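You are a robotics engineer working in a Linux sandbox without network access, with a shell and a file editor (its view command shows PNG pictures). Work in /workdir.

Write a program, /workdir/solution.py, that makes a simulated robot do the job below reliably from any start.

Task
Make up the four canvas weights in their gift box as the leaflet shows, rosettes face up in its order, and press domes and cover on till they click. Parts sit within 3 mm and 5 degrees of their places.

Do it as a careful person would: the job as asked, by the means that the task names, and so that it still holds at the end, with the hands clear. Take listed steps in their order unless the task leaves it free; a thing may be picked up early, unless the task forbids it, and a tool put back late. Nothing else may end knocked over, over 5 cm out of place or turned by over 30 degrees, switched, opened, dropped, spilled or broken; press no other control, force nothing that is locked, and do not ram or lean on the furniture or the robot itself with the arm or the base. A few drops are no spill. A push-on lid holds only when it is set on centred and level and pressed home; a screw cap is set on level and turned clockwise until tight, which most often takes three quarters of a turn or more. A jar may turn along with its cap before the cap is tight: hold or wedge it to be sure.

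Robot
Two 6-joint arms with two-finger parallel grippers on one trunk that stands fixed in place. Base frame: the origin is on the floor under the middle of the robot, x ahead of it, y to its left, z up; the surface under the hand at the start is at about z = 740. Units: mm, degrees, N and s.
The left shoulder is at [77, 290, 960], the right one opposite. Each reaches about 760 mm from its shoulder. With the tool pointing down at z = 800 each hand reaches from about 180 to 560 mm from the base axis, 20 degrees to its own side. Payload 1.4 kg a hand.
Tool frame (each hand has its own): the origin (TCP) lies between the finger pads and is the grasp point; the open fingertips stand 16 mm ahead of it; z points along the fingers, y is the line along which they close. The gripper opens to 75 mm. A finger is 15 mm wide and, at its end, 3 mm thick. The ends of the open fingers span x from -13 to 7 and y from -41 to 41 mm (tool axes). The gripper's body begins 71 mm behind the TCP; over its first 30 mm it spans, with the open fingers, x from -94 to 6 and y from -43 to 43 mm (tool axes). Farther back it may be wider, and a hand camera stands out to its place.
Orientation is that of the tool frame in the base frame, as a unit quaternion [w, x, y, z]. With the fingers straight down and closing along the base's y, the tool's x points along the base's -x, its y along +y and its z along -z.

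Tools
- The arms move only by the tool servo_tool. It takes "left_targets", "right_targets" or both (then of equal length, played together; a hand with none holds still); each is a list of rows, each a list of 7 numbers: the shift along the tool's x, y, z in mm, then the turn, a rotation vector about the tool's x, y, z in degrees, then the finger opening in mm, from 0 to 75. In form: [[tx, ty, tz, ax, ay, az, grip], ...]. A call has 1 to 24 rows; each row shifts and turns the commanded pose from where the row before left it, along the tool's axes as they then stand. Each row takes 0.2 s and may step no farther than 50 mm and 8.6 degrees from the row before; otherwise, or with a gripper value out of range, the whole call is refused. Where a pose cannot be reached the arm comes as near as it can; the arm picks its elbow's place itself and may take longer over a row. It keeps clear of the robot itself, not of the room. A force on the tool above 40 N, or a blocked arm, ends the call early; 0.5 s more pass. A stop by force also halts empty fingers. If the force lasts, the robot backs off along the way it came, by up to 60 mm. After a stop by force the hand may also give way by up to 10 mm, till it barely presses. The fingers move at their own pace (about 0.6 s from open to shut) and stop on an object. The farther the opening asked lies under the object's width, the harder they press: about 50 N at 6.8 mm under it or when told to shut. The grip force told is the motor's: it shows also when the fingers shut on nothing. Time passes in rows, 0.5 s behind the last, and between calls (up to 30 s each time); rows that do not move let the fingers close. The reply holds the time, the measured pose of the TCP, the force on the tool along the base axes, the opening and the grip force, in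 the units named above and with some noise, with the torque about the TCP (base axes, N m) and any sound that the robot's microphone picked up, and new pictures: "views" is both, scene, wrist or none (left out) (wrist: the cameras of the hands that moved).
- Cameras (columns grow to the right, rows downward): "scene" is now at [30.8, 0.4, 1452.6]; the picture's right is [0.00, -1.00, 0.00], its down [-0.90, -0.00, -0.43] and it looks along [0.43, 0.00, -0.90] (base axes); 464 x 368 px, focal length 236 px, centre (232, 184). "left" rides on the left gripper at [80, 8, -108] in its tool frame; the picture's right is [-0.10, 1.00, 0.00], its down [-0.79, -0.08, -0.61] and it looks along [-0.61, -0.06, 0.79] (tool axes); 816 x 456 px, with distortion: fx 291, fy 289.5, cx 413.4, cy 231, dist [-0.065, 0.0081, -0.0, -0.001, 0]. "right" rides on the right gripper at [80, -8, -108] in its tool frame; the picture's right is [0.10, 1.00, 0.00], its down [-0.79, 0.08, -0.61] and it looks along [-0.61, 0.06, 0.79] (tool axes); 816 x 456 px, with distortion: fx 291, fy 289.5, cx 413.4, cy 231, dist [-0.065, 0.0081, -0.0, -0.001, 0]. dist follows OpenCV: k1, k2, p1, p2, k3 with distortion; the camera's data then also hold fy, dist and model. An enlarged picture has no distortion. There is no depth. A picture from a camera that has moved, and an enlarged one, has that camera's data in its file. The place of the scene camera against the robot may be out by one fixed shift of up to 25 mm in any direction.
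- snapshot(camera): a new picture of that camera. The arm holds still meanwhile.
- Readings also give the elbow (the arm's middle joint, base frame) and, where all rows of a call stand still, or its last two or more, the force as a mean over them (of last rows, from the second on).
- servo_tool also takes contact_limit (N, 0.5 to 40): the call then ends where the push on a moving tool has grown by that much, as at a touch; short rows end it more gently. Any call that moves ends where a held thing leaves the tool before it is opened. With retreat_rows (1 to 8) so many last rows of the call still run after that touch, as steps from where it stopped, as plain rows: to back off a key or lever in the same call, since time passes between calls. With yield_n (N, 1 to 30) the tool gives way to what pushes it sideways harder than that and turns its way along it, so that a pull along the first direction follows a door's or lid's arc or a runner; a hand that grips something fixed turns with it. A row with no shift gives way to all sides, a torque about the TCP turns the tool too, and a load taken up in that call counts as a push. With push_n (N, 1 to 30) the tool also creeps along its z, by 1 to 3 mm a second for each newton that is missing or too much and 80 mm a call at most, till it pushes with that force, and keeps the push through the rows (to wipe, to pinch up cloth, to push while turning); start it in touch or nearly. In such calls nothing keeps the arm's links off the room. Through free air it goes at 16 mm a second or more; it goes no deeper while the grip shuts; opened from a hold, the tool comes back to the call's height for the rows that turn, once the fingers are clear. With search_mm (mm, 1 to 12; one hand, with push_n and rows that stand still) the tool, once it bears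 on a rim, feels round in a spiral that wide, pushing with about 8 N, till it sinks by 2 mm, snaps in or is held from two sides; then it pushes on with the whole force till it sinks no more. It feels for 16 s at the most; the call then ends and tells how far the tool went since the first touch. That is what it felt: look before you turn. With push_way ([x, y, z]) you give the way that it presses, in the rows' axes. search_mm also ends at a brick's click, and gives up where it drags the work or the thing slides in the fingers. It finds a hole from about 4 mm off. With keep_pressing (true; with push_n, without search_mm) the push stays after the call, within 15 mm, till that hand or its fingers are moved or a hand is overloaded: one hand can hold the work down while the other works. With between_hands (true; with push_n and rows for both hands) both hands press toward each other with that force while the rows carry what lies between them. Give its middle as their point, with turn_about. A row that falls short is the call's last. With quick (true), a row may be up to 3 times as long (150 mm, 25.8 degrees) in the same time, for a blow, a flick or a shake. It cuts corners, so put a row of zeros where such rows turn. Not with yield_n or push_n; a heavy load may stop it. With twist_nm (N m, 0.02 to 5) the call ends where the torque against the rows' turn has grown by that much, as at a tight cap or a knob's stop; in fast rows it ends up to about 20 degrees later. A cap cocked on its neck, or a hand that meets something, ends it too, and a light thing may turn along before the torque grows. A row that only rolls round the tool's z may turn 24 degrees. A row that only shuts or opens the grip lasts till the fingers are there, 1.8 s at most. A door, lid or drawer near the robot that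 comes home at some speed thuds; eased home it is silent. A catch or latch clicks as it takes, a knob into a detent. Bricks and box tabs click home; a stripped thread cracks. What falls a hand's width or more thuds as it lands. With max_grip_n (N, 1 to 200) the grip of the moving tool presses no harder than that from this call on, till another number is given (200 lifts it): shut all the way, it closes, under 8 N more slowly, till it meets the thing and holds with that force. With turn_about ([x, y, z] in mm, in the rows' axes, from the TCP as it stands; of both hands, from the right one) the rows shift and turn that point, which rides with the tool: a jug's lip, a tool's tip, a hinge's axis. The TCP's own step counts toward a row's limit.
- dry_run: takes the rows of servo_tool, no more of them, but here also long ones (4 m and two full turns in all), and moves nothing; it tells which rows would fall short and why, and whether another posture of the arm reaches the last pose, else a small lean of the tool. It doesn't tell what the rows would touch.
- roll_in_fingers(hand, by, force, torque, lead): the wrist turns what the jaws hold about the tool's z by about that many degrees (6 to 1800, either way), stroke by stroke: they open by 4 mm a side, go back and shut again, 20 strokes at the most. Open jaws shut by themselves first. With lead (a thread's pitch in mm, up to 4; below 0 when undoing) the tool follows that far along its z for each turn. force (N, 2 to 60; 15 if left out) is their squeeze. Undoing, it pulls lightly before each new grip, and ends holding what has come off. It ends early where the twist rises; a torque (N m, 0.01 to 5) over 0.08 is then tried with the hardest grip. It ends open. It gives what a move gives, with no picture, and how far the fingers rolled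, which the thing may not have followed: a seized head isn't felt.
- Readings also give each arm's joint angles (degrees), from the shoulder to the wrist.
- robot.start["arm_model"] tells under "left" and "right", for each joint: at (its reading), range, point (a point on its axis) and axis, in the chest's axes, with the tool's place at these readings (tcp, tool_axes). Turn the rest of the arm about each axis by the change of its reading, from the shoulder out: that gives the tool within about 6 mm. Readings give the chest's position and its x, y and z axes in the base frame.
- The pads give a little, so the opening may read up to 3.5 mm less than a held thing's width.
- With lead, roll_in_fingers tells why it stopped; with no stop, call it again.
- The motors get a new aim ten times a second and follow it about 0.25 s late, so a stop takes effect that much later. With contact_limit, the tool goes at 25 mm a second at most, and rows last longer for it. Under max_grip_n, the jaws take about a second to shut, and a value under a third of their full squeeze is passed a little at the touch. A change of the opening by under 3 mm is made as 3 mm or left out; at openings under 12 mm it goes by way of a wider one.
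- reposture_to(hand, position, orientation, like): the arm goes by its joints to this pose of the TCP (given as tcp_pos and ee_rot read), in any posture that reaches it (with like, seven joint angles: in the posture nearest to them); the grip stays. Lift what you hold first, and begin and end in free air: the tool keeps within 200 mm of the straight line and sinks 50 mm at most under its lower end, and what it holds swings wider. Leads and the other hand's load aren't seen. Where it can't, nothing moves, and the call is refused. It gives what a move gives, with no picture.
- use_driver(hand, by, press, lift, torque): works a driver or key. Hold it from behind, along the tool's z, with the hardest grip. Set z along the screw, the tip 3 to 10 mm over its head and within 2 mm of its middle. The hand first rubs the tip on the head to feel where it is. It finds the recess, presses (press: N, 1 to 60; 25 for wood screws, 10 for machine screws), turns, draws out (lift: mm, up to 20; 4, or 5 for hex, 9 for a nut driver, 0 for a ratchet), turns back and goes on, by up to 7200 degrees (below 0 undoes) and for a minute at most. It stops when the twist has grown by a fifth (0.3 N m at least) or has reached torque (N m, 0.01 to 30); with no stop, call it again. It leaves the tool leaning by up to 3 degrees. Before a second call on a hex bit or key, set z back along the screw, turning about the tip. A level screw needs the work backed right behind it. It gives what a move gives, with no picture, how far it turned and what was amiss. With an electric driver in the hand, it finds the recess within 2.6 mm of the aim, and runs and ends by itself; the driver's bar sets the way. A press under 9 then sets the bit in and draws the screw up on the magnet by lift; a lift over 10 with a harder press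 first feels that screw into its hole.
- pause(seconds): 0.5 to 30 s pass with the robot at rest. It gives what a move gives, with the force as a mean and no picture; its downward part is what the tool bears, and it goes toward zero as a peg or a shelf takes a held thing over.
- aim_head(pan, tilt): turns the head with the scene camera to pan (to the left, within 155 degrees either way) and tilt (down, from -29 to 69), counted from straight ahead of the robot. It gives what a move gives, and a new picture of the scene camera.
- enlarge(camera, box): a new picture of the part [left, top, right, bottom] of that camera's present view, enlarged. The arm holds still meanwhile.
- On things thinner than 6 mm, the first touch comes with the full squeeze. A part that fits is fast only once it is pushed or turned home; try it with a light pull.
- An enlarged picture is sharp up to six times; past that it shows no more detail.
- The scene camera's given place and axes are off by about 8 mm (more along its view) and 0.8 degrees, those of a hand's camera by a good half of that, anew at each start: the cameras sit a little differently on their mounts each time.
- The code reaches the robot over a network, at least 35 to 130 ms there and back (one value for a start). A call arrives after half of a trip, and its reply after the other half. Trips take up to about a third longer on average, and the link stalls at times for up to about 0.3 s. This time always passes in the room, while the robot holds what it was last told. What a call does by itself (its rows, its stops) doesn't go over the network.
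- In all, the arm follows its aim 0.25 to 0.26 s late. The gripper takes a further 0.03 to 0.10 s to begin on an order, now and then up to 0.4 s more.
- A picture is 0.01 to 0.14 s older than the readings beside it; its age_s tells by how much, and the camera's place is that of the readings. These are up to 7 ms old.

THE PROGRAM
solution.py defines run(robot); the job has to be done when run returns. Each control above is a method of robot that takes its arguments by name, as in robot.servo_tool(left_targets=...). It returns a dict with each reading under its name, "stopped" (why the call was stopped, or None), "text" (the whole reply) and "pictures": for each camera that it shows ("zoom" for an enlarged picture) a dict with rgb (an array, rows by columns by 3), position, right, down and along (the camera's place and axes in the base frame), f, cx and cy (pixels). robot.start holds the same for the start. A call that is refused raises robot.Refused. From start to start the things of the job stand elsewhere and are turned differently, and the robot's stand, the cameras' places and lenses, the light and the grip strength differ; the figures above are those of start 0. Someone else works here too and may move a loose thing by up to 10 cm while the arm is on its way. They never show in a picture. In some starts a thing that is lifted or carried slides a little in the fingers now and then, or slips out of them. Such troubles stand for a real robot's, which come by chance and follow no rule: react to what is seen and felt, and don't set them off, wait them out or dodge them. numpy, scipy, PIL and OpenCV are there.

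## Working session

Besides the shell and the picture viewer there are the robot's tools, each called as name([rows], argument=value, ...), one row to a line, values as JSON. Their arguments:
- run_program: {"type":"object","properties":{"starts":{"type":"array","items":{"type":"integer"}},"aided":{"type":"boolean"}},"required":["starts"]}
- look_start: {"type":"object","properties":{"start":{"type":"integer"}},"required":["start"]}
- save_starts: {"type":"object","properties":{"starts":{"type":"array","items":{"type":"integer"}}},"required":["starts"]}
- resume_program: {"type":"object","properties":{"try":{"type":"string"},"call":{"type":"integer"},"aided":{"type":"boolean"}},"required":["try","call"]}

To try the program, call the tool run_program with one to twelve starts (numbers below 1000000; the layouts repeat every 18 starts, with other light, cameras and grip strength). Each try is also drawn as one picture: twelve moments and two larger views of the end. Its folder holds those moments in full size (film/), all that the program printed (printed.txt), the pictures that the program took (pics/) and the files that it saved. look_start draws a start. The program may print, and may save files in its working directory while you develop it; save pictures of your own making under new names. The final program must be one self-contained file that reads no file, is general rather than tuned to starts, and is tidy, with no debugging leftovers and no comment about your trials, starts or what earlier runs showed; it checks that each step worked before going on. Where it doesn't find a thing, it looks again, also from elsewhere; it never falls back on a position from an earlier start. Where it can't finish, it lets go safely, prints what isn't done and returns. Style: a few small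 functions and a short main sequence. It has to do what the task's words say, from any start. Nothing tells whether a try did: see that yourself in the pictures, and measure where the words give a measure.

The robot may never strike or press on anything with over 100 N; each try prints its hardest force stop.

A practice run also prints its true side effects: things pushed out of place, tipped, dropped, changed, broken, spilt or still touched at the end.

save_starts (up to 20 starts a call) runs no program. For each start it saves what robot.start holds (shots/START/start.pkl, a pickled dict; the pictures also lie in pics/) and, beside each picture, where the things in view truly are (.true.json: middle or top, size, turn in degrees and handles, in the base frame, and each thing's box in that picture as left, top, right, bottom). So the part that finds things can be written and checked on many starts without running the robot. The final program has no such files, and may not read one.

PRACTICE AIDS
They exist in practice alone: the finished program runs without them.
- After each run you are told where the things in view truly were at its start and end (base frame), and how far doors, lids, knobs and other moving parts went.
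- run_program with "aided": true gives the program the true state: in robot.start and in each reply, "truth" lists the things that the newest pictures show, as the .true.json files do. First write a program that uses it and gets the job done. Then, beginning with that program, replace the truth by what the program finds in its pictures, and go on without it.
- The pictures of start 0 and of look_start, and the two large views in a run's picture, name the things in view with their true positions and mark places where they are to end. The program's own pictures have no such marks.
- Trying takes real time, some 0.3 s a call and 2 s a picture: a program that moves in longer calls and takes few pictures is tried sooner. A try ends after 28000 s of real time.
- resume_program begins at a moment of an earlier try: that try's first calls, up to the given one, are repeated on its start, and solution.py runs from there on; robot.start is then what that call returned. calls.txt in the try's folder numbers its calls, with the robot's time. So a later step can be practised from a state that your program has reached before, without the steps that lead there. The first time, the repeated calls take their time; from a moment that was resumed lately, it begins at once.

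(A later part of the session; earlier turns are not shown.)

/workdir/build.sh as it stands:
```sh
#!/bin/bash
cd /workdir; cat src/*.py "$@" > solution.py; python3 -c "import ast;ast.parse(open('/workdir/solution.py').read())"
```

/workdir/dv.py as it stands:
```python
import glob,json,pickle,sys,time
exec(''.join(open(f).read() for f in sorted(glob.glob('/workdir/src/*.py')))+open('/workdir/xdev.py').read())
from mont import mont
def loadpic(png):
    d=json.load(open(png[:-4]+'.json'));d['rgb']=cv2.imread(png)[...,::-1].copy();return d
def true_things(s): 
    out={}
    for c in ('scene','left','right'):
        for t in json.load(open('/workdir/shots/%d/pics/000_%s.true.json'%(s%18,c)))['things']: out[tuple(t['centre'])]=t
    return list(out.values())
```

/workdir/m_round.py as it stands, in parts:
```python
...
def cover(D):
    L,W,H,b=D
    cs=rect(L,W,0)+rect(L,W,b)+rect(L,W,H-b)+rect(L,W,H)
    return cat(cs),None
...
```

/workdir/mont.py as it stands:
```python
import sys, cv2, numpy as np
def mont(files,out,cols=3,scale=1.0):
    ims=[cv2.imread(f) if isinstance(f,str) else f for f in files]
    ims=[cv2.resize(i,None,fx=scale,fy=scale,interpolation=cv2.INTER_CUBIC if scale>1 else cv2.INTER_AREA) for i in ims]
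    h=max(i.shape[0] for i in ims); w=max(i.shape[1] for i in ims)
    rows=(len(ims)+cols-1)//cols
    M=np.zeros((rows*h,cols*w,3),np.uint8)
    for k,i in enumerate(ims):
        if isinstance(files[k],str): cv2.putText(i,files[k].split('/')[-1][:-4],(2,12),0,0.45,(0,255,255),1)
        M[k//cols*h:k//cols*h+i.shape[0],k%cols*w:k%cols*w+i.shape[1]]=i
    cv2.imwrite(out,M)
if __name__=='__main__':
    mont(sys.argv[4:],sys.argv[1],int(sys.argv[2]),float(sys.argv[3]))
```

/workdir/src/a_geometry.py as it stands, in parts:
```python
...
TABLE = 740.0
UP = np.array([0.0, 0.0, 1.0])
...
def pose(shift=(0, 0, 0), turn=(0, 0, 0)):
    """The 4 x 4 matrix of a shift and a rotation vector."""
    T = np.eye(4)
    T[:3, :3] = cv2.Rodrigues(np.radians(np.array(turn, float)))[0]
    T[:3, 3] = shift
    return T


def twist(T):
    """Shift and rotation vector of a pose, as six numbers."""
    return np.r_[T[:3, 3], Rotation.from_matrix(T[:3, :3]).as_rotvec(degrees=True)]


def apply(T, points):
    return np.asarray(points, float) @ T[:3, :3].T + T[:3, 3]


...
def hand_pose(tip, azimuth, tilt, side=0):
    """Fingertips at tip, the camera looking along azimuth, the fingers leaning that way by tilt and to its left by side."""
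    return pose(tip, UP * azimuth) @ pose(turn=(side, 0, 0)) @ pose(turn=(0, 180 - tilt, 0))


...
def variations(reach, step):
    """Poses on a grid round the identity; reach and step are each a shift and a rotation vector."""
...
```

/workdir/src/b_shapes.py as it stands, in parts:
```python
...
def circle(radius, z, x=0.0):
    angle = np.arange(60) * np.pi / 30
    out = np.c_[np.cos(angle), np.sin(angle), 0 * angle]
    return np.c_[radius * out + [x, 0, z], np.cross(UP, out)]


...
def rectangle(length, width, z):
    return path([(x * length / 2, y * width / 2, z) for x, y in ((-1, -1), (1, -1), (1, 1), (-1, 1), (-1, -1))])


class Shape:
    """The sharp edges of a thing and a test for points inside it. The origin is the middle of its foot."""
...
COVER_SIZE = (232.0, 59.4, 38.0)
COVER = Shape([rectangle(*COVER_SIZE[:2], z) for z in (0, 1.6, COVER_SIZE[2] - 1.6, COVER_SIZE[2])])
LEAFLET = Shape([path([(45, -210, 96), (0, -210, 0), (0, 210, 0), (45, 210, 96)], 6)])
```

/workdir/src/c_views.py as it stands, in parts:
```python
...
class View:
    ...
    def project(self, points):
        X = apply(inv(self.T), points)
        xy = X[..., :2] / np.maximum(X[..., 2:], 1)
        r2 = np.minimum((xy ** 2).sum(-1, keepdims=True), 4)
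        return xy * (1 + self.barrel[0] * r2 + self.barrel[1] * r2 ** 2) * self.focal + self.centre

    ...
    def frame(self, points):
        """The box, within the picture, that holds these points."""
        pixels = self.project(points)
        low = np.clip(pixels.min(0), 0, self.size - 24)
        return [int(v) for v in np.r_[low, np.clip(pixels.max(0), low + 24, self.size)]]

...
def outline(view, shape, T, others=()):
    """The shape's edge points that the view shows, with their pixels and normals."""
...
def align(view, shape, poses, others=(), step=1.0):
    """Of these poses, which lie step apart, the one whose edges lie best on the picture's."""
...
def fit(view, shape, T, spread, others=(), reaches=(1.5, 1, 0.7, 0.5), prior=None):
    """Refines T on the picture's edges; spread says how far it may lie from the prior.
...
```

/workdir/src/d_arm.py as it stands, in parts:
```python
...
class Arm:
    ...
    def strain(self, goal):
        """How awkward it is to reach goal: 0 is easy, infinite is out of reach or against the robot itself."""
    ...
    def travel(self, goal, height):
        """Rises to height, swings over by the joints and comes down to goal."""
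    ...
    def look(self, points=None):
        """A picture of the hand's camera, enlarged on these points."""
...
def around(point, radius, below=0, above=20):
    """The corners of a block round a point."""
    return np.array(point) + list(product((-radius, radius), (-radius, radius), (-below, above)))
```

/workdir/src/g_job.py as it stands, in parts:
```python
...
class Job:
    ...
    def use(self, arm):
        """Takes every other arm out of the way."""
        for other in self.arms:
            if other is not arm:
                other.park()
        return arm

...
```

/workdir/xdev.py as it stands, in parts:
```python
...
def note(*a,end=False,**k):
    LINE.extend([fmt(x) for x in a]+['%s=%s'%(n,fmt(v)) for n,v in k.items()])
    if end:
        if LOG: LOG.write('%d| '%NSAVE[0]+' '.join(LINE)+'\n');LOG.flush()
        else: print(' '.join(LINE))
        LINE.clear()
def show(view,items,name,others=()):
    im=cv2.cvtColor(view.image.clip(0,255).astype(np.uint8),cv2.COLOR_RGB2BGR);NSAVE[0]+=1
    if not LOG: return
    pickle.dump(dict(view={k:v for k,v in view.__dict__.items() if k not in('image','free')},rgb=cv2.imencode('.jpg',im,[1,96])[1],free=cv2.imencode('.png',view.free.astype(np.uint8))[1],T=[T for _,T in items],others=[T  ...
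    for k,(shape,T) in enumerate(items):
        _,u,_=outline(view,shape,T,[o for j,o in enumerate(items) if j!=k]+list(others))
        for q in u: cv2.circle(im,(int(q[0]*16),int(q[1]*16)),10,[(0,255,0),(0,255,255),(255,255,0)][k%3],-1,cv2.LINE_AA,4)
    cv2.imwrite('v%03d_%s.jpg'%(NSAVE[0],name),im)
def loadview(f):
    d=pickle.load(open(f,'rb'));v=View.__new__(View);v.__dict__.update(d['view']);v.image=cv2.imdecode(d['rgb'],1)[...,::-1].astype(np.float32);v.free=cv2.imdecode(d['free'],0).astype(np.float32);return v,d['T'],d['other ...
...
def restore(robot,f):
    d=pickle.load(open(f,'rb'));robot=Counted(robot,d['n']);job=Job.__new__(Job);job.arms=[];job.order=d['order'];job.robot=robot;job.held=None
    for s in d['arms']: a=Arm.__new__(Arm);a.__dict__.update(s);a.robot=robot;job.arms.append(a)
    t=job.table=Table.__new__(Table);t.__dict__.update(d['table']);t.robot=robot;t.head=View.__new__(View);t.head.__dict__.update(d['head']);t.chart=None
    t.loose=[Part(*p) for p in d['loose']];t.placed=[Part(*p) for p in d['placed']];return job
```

```bash
cd /workdir && python3 mont.py /tmp/m.jpg 2 0.9 runs/025_start15/v00{1,2,3,4,5,6}_cover.jpg; ls runs/025_start15/pics | head -20; grep -l -i cover shots/*/pics/*.true.json | head
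```

```text
066_zoom.json
066_zoom.png
070_zoom.json
070_zoom.png
071_left.json
071_left.png
074_zoom.json
074_zoom.png
075_left.json
075_left.png
077_zoom.json
077_zoom.png
078_left.json
078_left.png
080_zoom.json
080_zoom.png
081_left.json
081_left.png
088_zoom.json
088_zoom.png
```

View /tmp/m.jpg

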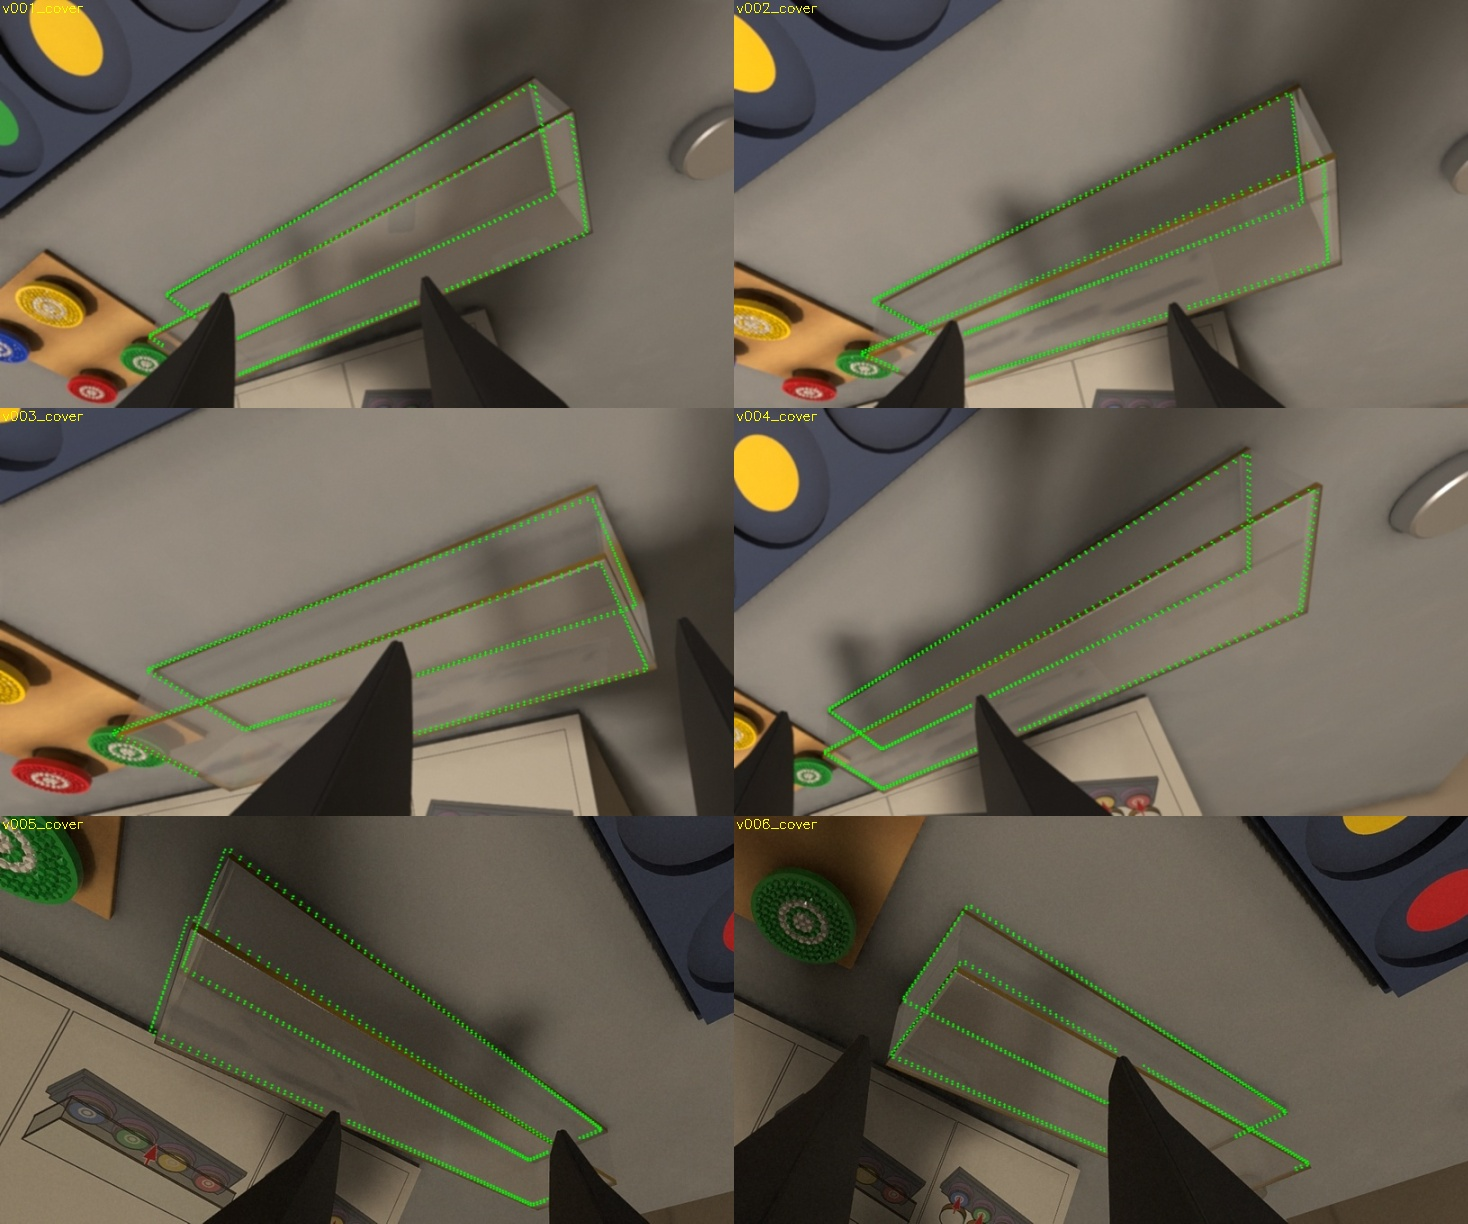

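```bash
cd /workdir && cat > exp17.py <<'E'
import glob
def run(robot):
    job=restore(robot,glob.glob('/workdir/runs/022_start15/ck*ready.pkl')[0]);t=job.table;a=job.use(job.arms[0])
    r=a.robot.enlarge(camera='scene',box=t.head.frame(around(t.cover[:3,3],30)));open('truth.txt','w').write(str(r.get('truth')))
    cost,az=min((a.strain(hand_pose(t.cover[:3,3]+UP*70,az,tl,sd)),(az,tl,sd)) for az in (90,-90) for tl in (-10,0,10,20) for sd in (-20,-10,0,10,20));note(cost,az,end=True)
    for h in (70,45):
        a.travel(hand_pose(t.cover[:3,3]+UP*h,*az),TABLE+75);v=a.look();show(v,[],'full')
        for x in (-110,-50,0,110):
            v=a.look(around(apply(t.cover,(x,0,0)),40,0,40));show(v,[],'part')
E
./build.sh xdev.py exp17.py
```

```text
(no output)
```

resume_program(try="022_start15", call=51, aided=true)

```text
start 15: the program ran to its end; ended at 103 s after 14 calls; force stops 0; side effects: none; picture: runs/026_start15/film.png
truly, at the start (base frame, mm): gift box base middle [415.0, 11.0, 748.0], turned -92.0 degrees; weight shell middle [260.0, 212.0, 750.0], turned 125.0 degrees; steel slug middle [593.0, 257.0, 746.0], turned -149.0 degrees; rosette disc middle [565.0, -161.0, 757.0], turned -87.0 degrees; weight shell middle [322.0, 121.0, 750.0], turned -41.0 degrees; steel slug middle [277.0, 41.0, 746.0], turned -21.0 degrees; rosette disc middle [492.0, -95.0, 757.0], turned -87.0 degrees; weight shell middle [283.0, -28.0, 750.0], turned 59.0 degrees; steel slug middle [403.0, 191.0, 746.0], turned -62.0 degrees; rosette disc middle [562.0, -92.0, 757.0], turned -87.0 degrees; weight shell middle [422.0, 270.0, 750.0], turned -89.0 degrees; steel slug middle [286.0, 310.0, 746.0], turned -24.0 degrees; rosette disc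 middle [495.0, -165.0, 757.0], turned -87.0 degrees; gold-rimmed dome middle [456.0, -326.0, 749.0], turned -40.0 degrees; gold-rimmed dome middle [243.0, -271.0, 749.0], turned -101.0 degrees; gold-rimmed dome middle [370.0, -180.0, 749.0], turned -18.0 degrees
truly, at the end (base frame, mm): gift box base middle [415.0, 11.0, 748.0], turned -92.0 degrees; weight shell middle [260.0, 212.0, 750.0], turned 125.0 degrees; steel slug middle [593.0, 257.0, 746.0], turned -149.0 degrees; rosette disc middle [565.0, -161.0, 757.0], turned -87.0 degrees; weight shell middle [322.0, 121.0, 750.0], turned -41.0 degrees; steel slug middle [277.0, 41.0, 746.0], turned -21.0 degrees; rosette disc middle [492.0, -95.0, 757.0], turned -87.0 degrees; weight shell middle [283.0, -28.0, 750.0], turned 59.0 degrees; steel slug middle [403.0, 191.0, 746.0], turned -62.0 degrees; rosette disc middle [562.0, -92.0, 757.0], turned -87.0 degrees; weight shell middle [422.0, 270.0, 750.0], turned -89.0 degrees; steel slug middle [286.0, 310.0, 746.0], turned -24.0 degrees; rosette disc middle [495.0, -165.0, 757.0], turned -87.0 degrees; gold-rimmed dome middle [456.0, -326.0, 749.0], turned -40.0 degrees; gold-rimmed dome middle [243.0, -271.0, 749.0], turned -101.0 degrees; gold-rimmed dome middle [370.0, -180.0, 749.0], turned -18.0 degrees
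```

```bash
cd /workdir && R=$(ls -d runs/* | tail -1); cat $R/log.txt; cut -c1-900 $R/truth.txt; python3 mont.py /tmp/m.jpg 2 0.95 $R/v00{1,2,3,5,6,7}*.jpg
```

```text
0| 0.62 (-90, 10, 20)
[{'name': 'gift box base', 'centre': [415.0, 11.0, 748.0], 'size': [236.0, 60.0, 16.0], 'yaw': -92.0, 'tilt': 0, 'foot_top_z': [740.0, 756.0]}, {'name': 'weight shell', 'centre': [260.0, 212.0, 750.0], 'size': [48.0, 48.0, 20.0], 'yaw': 125.0, 'tilt': 0, 'foot_top_z': [740.0, 760.0]}, {'name': 'steel slug', 'centre': [593.0, 257.0, 746.0], 'size': [30.0, 30.0, 12.0], 'yaw': -149.0, 'tilt': 0, 'foot_top_z': [740.0, 752.0]}, {'name': 'rosette disc', 'centre': [565.0, -161.0, 757.0], 'size': [37.0, 37.0, 6.0], 'yaw': -87.0, 'tilt': 0, 'foot_top_z': [754.0, 760.0]}, {'name': 'weight shell', 'centre': [322.0, 121.0, 750.0], 'size': [48.0, 48.0, 20.0], 'yaw': -41.0, 'tilt': 0, 'foot_top_z': [740.0, 760.0]}, {'name': 'steel slug', 'centre': [277.0, 41.0, 746.0], 'size': [30.0, 30.0, 12.0], 'yaw': -21.0, 'tilt': 0, 'foot_top_z': [740.0, 752.0]}, {'name': 'rosette disc', 'centre': [492.0, -95.0, 
```

View /tmp/m.jpg

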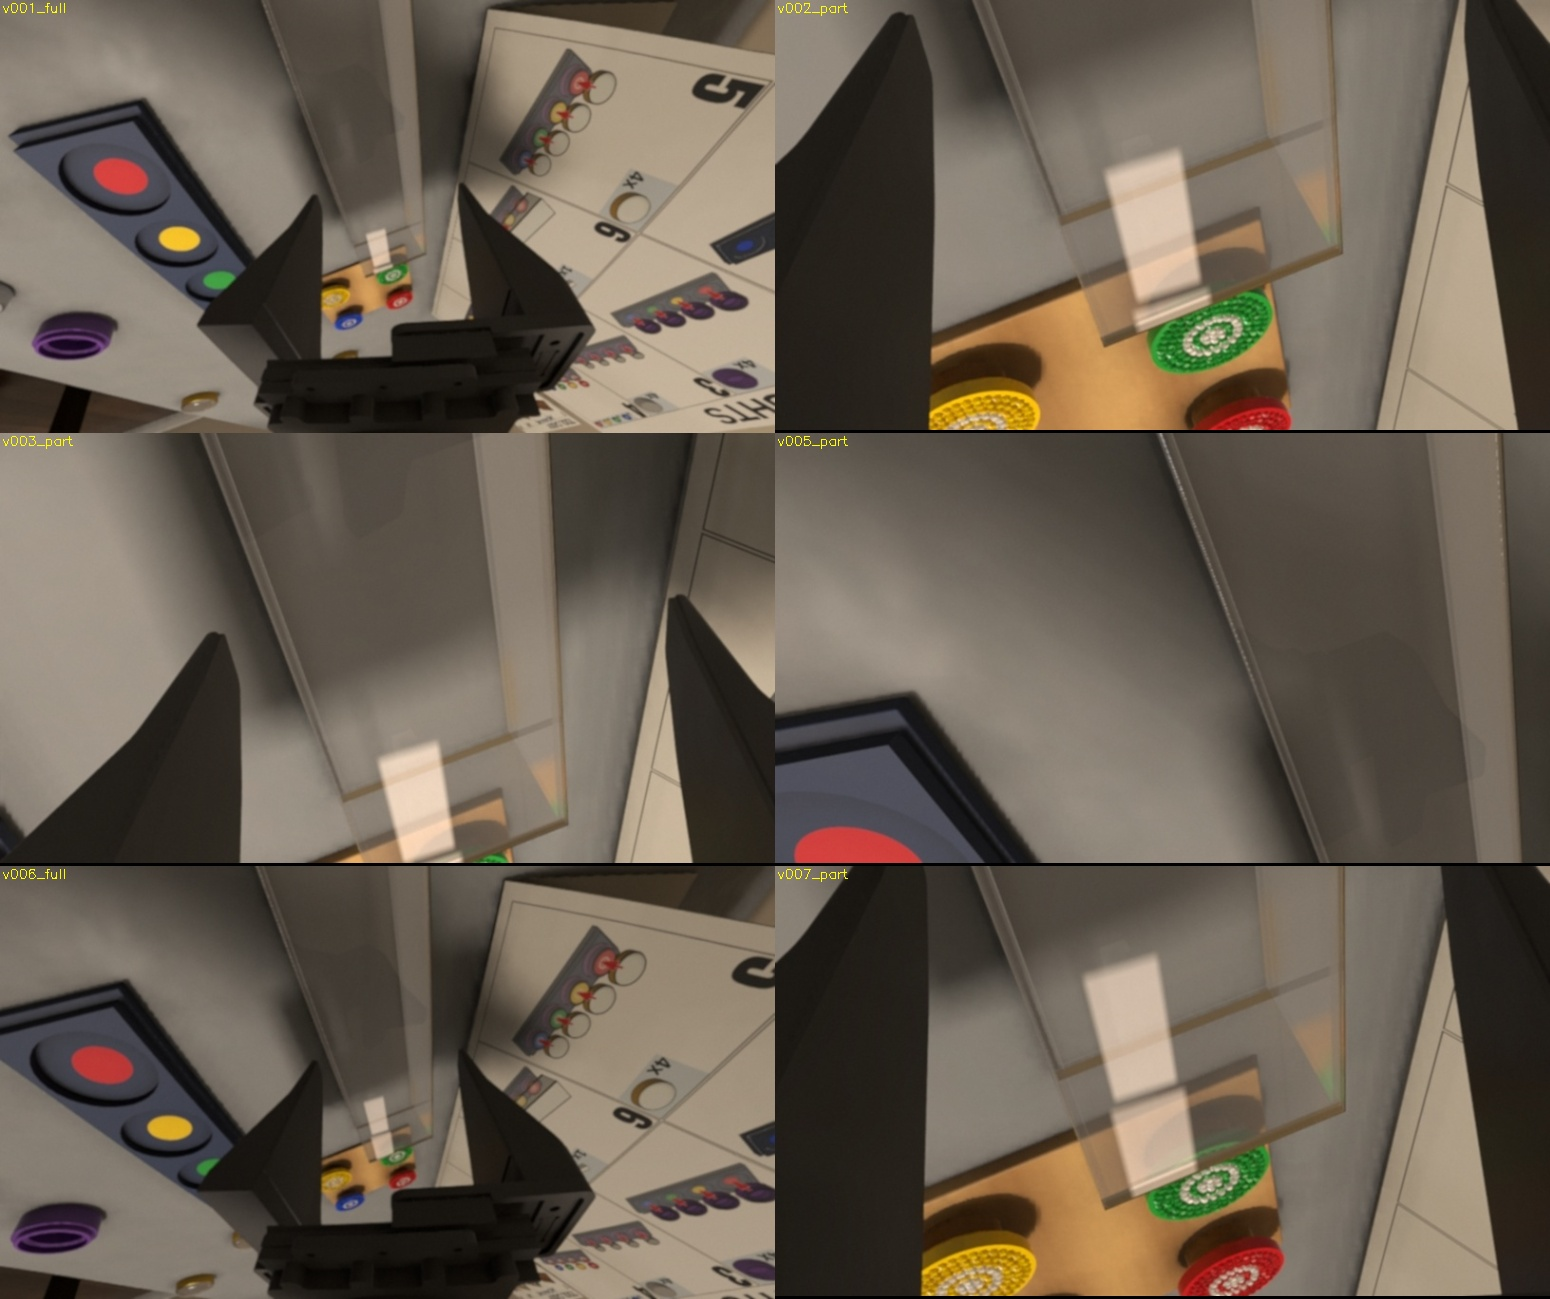

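```bash
cd /workdir && cat > exp17.py <<'E'
def run(robot):
    seen={}
    for pan,tilt in ((0,5),(0,10),(0,14),(0,18),(40,15),(50,25),(-30,10)):
        for x in robot.aim_head(pan=pan,tilt=tilt)['truth']:
            if not any(k in x['name'] for k in ('shell','slug','rosette','dome','base')): seen[x['name']]=x
    for x in seen.values(): print({k:v for k,v in x.items() if k in('name','centre','size','yaw','foot_top_z')})
E
./build.sh xdev.py exp17.py
```

```text
(no output)
```

resume_program(try="022_start15", call=51, aided=true)

```text
start 15: the program ran to its end; ended at 101 s after 7 calls; force stops 0; side effects: none; picture: runs/027_start15/film.png
truly, at the start (base frame, mm): gift box base middle [415.0, 11.0, 748.0], turned -92.0 degrees; weight shell middle [260.0, 212.0, 750.0], turned 125.0 degrees; steel slug middle [593.0, 257.0, 746.0], turned -149.0 degrees; rosette disc middle [565.0, -161.0, 757.0], turned -87.0 degrees; weight shell middle [322.0, 121.0, 750.0], turned -41.0 degrees; steel slug middle [277.0, 41.0, 746.0], turned -21.0 degrees; rosette disc middle [492.0, -95.0, 757.0], turned -87.0 degrees; weight shell middle [283.0, -28.0, 750.0], turned 59.0 degrees; steel slug middle [403.0, 191.0, 746.0], turned -62.0 degrees; rosette disc middle [562.0, -92.0, 757.0], turned -87.0 degrees; weight shell middle [422.0, 270.0, 750.0], turned -89.0 degrees; steel slug middle [286.0, 310.0, 746.0], turned -24.0 degrees; rosette disc middle [495.0, -165.0, 757.0], turned -87.0 degrees; gold-rimmed dome middle [456.0, -326.0, 749.0], turned -40.0 degrees; gold-rimmed dome middle [243.0, -271.0, 749.0], turned -101.0 degrees; gold-rimmed dome middle [370.0, -180.0, 749.0], turned -18.0 degrees
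truly, at the end (base frame, mm): steel slug middle [593.0, 257.0, 746.0], turned -149.0 degrees; weight shell middle [422.0, 270.0, 750.0], turned -89.0 degrees; gold-rimmed dome middle [456.0, -326.0, 749.0], turned -40.0 degrees
{'name': 'box cover', 'centre': [557.0, 75.0, 760.0], 'size': [232.0, 60.0, 41.0], 'yaw': -88.0, 'foot_top_z': [740.0, 781.0]}
```

```bash
cd /workdir && cat > m_cov.py <<'E'
from dv import *
import itertools
np.set_printoptions(precision=2,suppress=True)
V=[loadview(f)[0] for f in sorted(glob.glob('runs/025_start15/v*cover.pkl'))+sorted(glob.glob('runs/026_start15/v*.pkl'))]
T0=pose((548,65,740),UP*91)
def shape(w,h,b0,b1,l=232): return Shape([rectangle(l,w,z) for z in (0,b0,h-b1,h)])
S=shape(60,40.6,2,2);ims=[]
for i,v in enumerate(V):
    T=align(v,S,T0@variations((10,6,2,0,0,2),(1,1,1,1,1,.5)));T,sup=fit(v,S,T,(3,3,2,.3,.3,1));print(i,twist(T),'%.2f'%sup)
    if i in(1,3,4,7,8,11):
        im=cv2.cvtColor((v.image*1.3).clip(0,255).astype(np.uint8),cv2.COLOR_RGB2BGR);c=v.project(apply(T,(116 if i<4 else -116,0,20)));x0,y0=np.clip(c-[170,120],0,v.size-[340,240]).astype(int)
        im=cv2.resize(im[y0:y0+240,x0:x0+340],None,fx=2.3,fy=2.3,interpolation=cv2.INTER_CUBIC);_,u,_=outline(v,S,T)
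        for q in ((u-[x0,y0]+.5)*2.3-.5): cv2.circle(im,(int(q[0]*16),int(q[1]*16)),12,(0,255,0),-1,cv2.LINE_AA,4)
        ims.append(im)
mont(ims,'/tmp/m.jpg',2)
E
python3 m_cov.py
```

```text
0 [549.58  62.1  740.03  -0.     0.13  90.4 ] 0.51
1 [550.75  64.78 740.94  -0.21  -0.35  91.36] 0.53
2 [549.55  65.13 739.4    0.06  -0.09  91.24] 0.54
3 [549.39  61.46 740.26  -0.18  -0.11  90.93] 0.54
4 [549.65  64.36 740.16  -0.03  -0.37  91.01] 0.63
5 [551.55  62.09 739.91  -0.08  -0.07  90.76] 0.59
6 [548.91  57.18 736.07   0.63   0.67  91.18] 0.68
7 [550.06  63.3  740.43  -0.01  -0.08  91.19] 0.63
8 [550.09  62.18 739.78  -0.06  -0.18  91.19] 0.67
9 [549.96  65.06 739.84  -0.13  -0.19  91.18] 0.70
10 [549.05  65.02 740.49   0.59   0.76  90.96] 0.74
11 [549.85  60.38 737.91   0.75   0.81  91.5 ] 0.66
12 [553.22  61.79 738.42  -0.02   0.08  90.28] 0.44
13 [553.17  59.93 737.43  -0.06  -0.01  90.85] 0.48
14 [550.74  64.37 740.1    0.16  -0.16  91.56] 0.73
15 [550.22  64.04 740.5    0.07   0.09  91.05] 0.51
```

View /tmp/m.jpg

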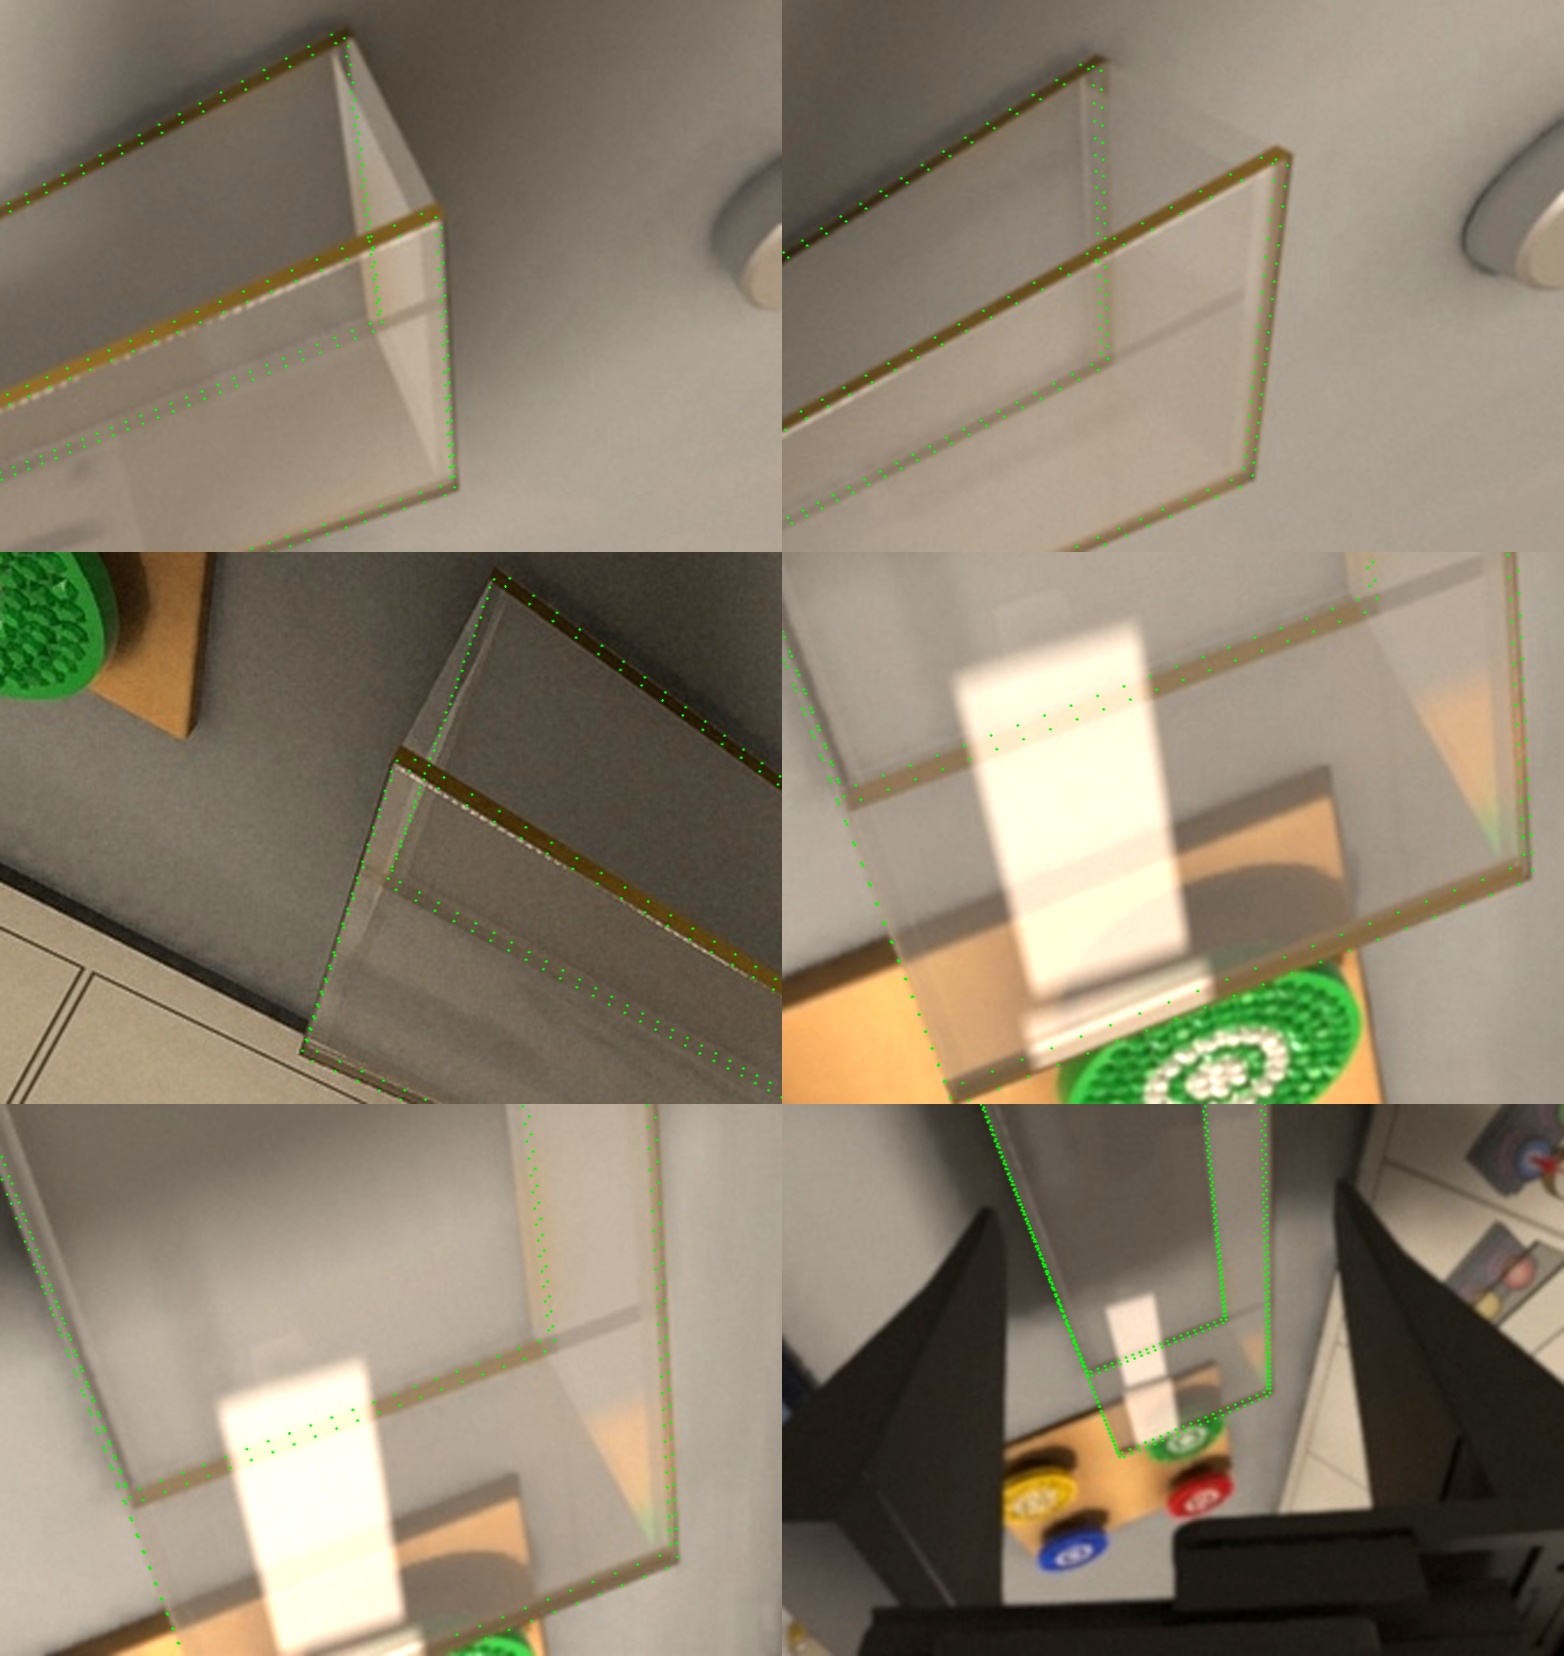

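```bash
cd /workdir && cat > m_cov.py <<'E'
from dv import *
np.set_printoptions(precision=2,suppress=True)
V=[loadview(f)[0] for f in sorted(glob.glob('runs/025_start15/v*cover.pkl'))+sorted(glob.glob('runs/026_start15/v*.pkl'))]
V=[V[i] for i in (0,1,2,3,4,5,7,8,9,13,14)]
T0=pose((550,63.5,740),UP*91.1)
def shape(w,h,b0,b1,l,f): return Shape([rectangle(l,w,z) for z in (f,b0,h-b1,h)])
p=np.array([60,40.6,3,3,232,0]);S=shape(*p)
Ts=[fit(v,S,align(v,S,T0@variations((3,3,1.5,0,0,.6),(.5,.5,.5,1,1,.3)),step=.5),(3,3,2,.3,.3,1),reaches=(1,.7,.5))[0] for v in V]
def score(p):
    S=shape(*p);return np.mean([fit(v,S,T,(3,3,2,.3,.3,1),reaches=(.8,.6,.5))[1] for v,T in zip(V,Ts)])
for rnd in range(2):
  for i,span in ((2,1),(3,1),(1,.8),(0,.8),(4,1)):
    c=p[i]+np.linspace(-span,span,7)/(1+rnd);s=[score(np.r_[p[:i],x,p[i+1:]]) for x in c];p[i]=c[np.argmax(s)];print(i,c[[0,-1]],np.array(s))
  S=shape(*p);Ts=[fit(v,S,T,(3,3,2,.3,.3,1),reaches=(.8,.6,.5))[0] for v,T in zip(V,Ts)]
print(p);print(np.array([twist(T) for T in Ts]))
E
python3 m_cov.py
```

```text
2 [2. 4.] [0.67 0.74 0.77 0.78 0.78 0.73 0.68]
3 [2. 4.] [0.74 0.78 0.78 0.78 0.75 0.71 0.67]
1 [39.8 41.4] [0.71 0.73 0.76 0.78 0.79 0.79 0.78]
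0 [59.2 60.8] [0.76 0.76 0.79 0.79 0.77 0.79 0.78]
4 [231. 233.] [0.78 0.79 0.79 0.79 0.79 0.79 0.79]
2 [2.83 3.83] [0.78 0.79 0.79 0.8  0.79 0.78 0.76]
3 [2.5 3.5] [0.79 0.79 0.79 0.8  0.8  0.79 0.76]
1 [40.73 41.53] [0.79 0.8  0.8  0.8  0.79 0.79 0.79]
0 [59.6 60.4] [0.79 0.79 0.8  0.8  0.8  0.79 0.79]
4 [232.17 233.17] [0.8 0.8 0.8 0.8 0.8 0.8 0.8]
[ 60.    40.87   3.33   3.17 232.67   0.  ]
[[549.18  62.68 740.03  -0.08   0.22  90.9 ]
 [550.79  65.28 740.56  -0.22  -0.08  91.23]
 [549.66  65.04 739.09   0.13  -0.18  91.33]
 [549.13  61.46 740.18   0.02  -0.03  91.05]
 [549.78  64.48 739.84   0.02  -0.47  91.09]
 [551.61  61.83 739.68  -0.08  -0.12  90.76]
 [550.06  63.53 740.43   0.12  -0.23  91.18]
 [550.09  63.59 740.72   0.1   -0.37  91.18]
 [550.03  62.76 739.56  -0.17  -0.23  91.18]
 [550.74  65.65 740.95   0.3   -0.34  91.55]
 [550.71  65.91 740.12  -0.14   0.12  91.61]]
```

```bash
cd /workdir
sed -i 's/^COVER_SIZE = .*/COVER_SIZE = (232.4, 60.0, 40.9)/; s/for z in (0, 1.6, COVER_SIZE\[2\] - 1.6, COVER_SIZE\[2\])/for z in (0, 3.2, COVER_SIZE[2] - 3.2, COVER_SIZE[2])/' src/b_shapes.py
cat > m_ov.py <<'E'
from dv import *
ims=[]
for f in sys.argv[3:]:
    im=cv2.imread(f);im=(255*(im/255.)**.6).astype(np.uint8);h,w=im.shape[:2];k=int(sys.argv[2]);im=im[:,max(0,w//2-k):w//2+k];cv2.putText(im,f.split('/')[-1][:-4],(2,12),0,.45,(0,255,255),1);ims.append(im)
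mont(ims,'/tmp/m.jpg',int(sys.argv[1]))
E
python3 m_ov.py 3 260 runs/021_start15/v0{21,24,53,55,71,85}_*.jpg
```

```text
(no output)
```

View /tmp/m.jpg

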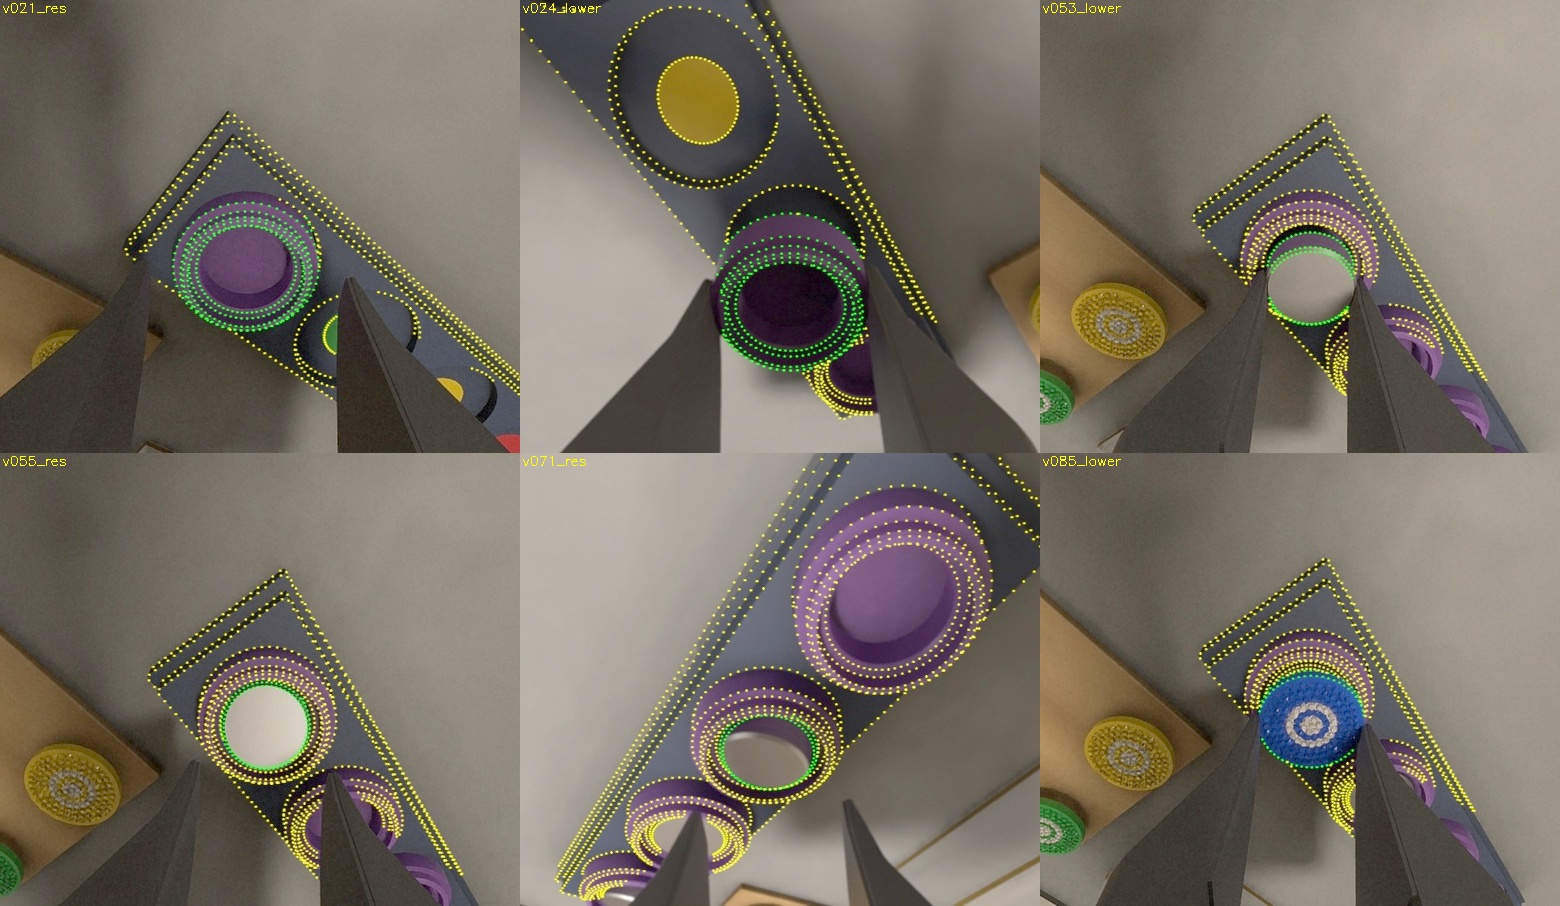

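```bash
cd /workdir && cat > m_raw.py <<'E'
from dv import *
ims=[]
for f in sys.argv[3:]:
    v=loadview(f)[0];im=(255*(v.image[...,::-1]/255.)**.7).astype(np.uint8);h,w=im.shape[:2];k=int(sys.argv[2]);im=im[:,max(0,w//2-k):w//2+k].copy();cv2.putText(im,f.split('/')[-1][:-4],(2,12),0,.45,(0,255,255),1);ims.append(im)
mont(ims,'/tmp/m.jpg',int(sys.argv[1]))
E
python3 m_raw.py 3 260 runs/021_start15/v1{19,20,24,26,33,35}_*.pkl
```

```text
(no output)
```

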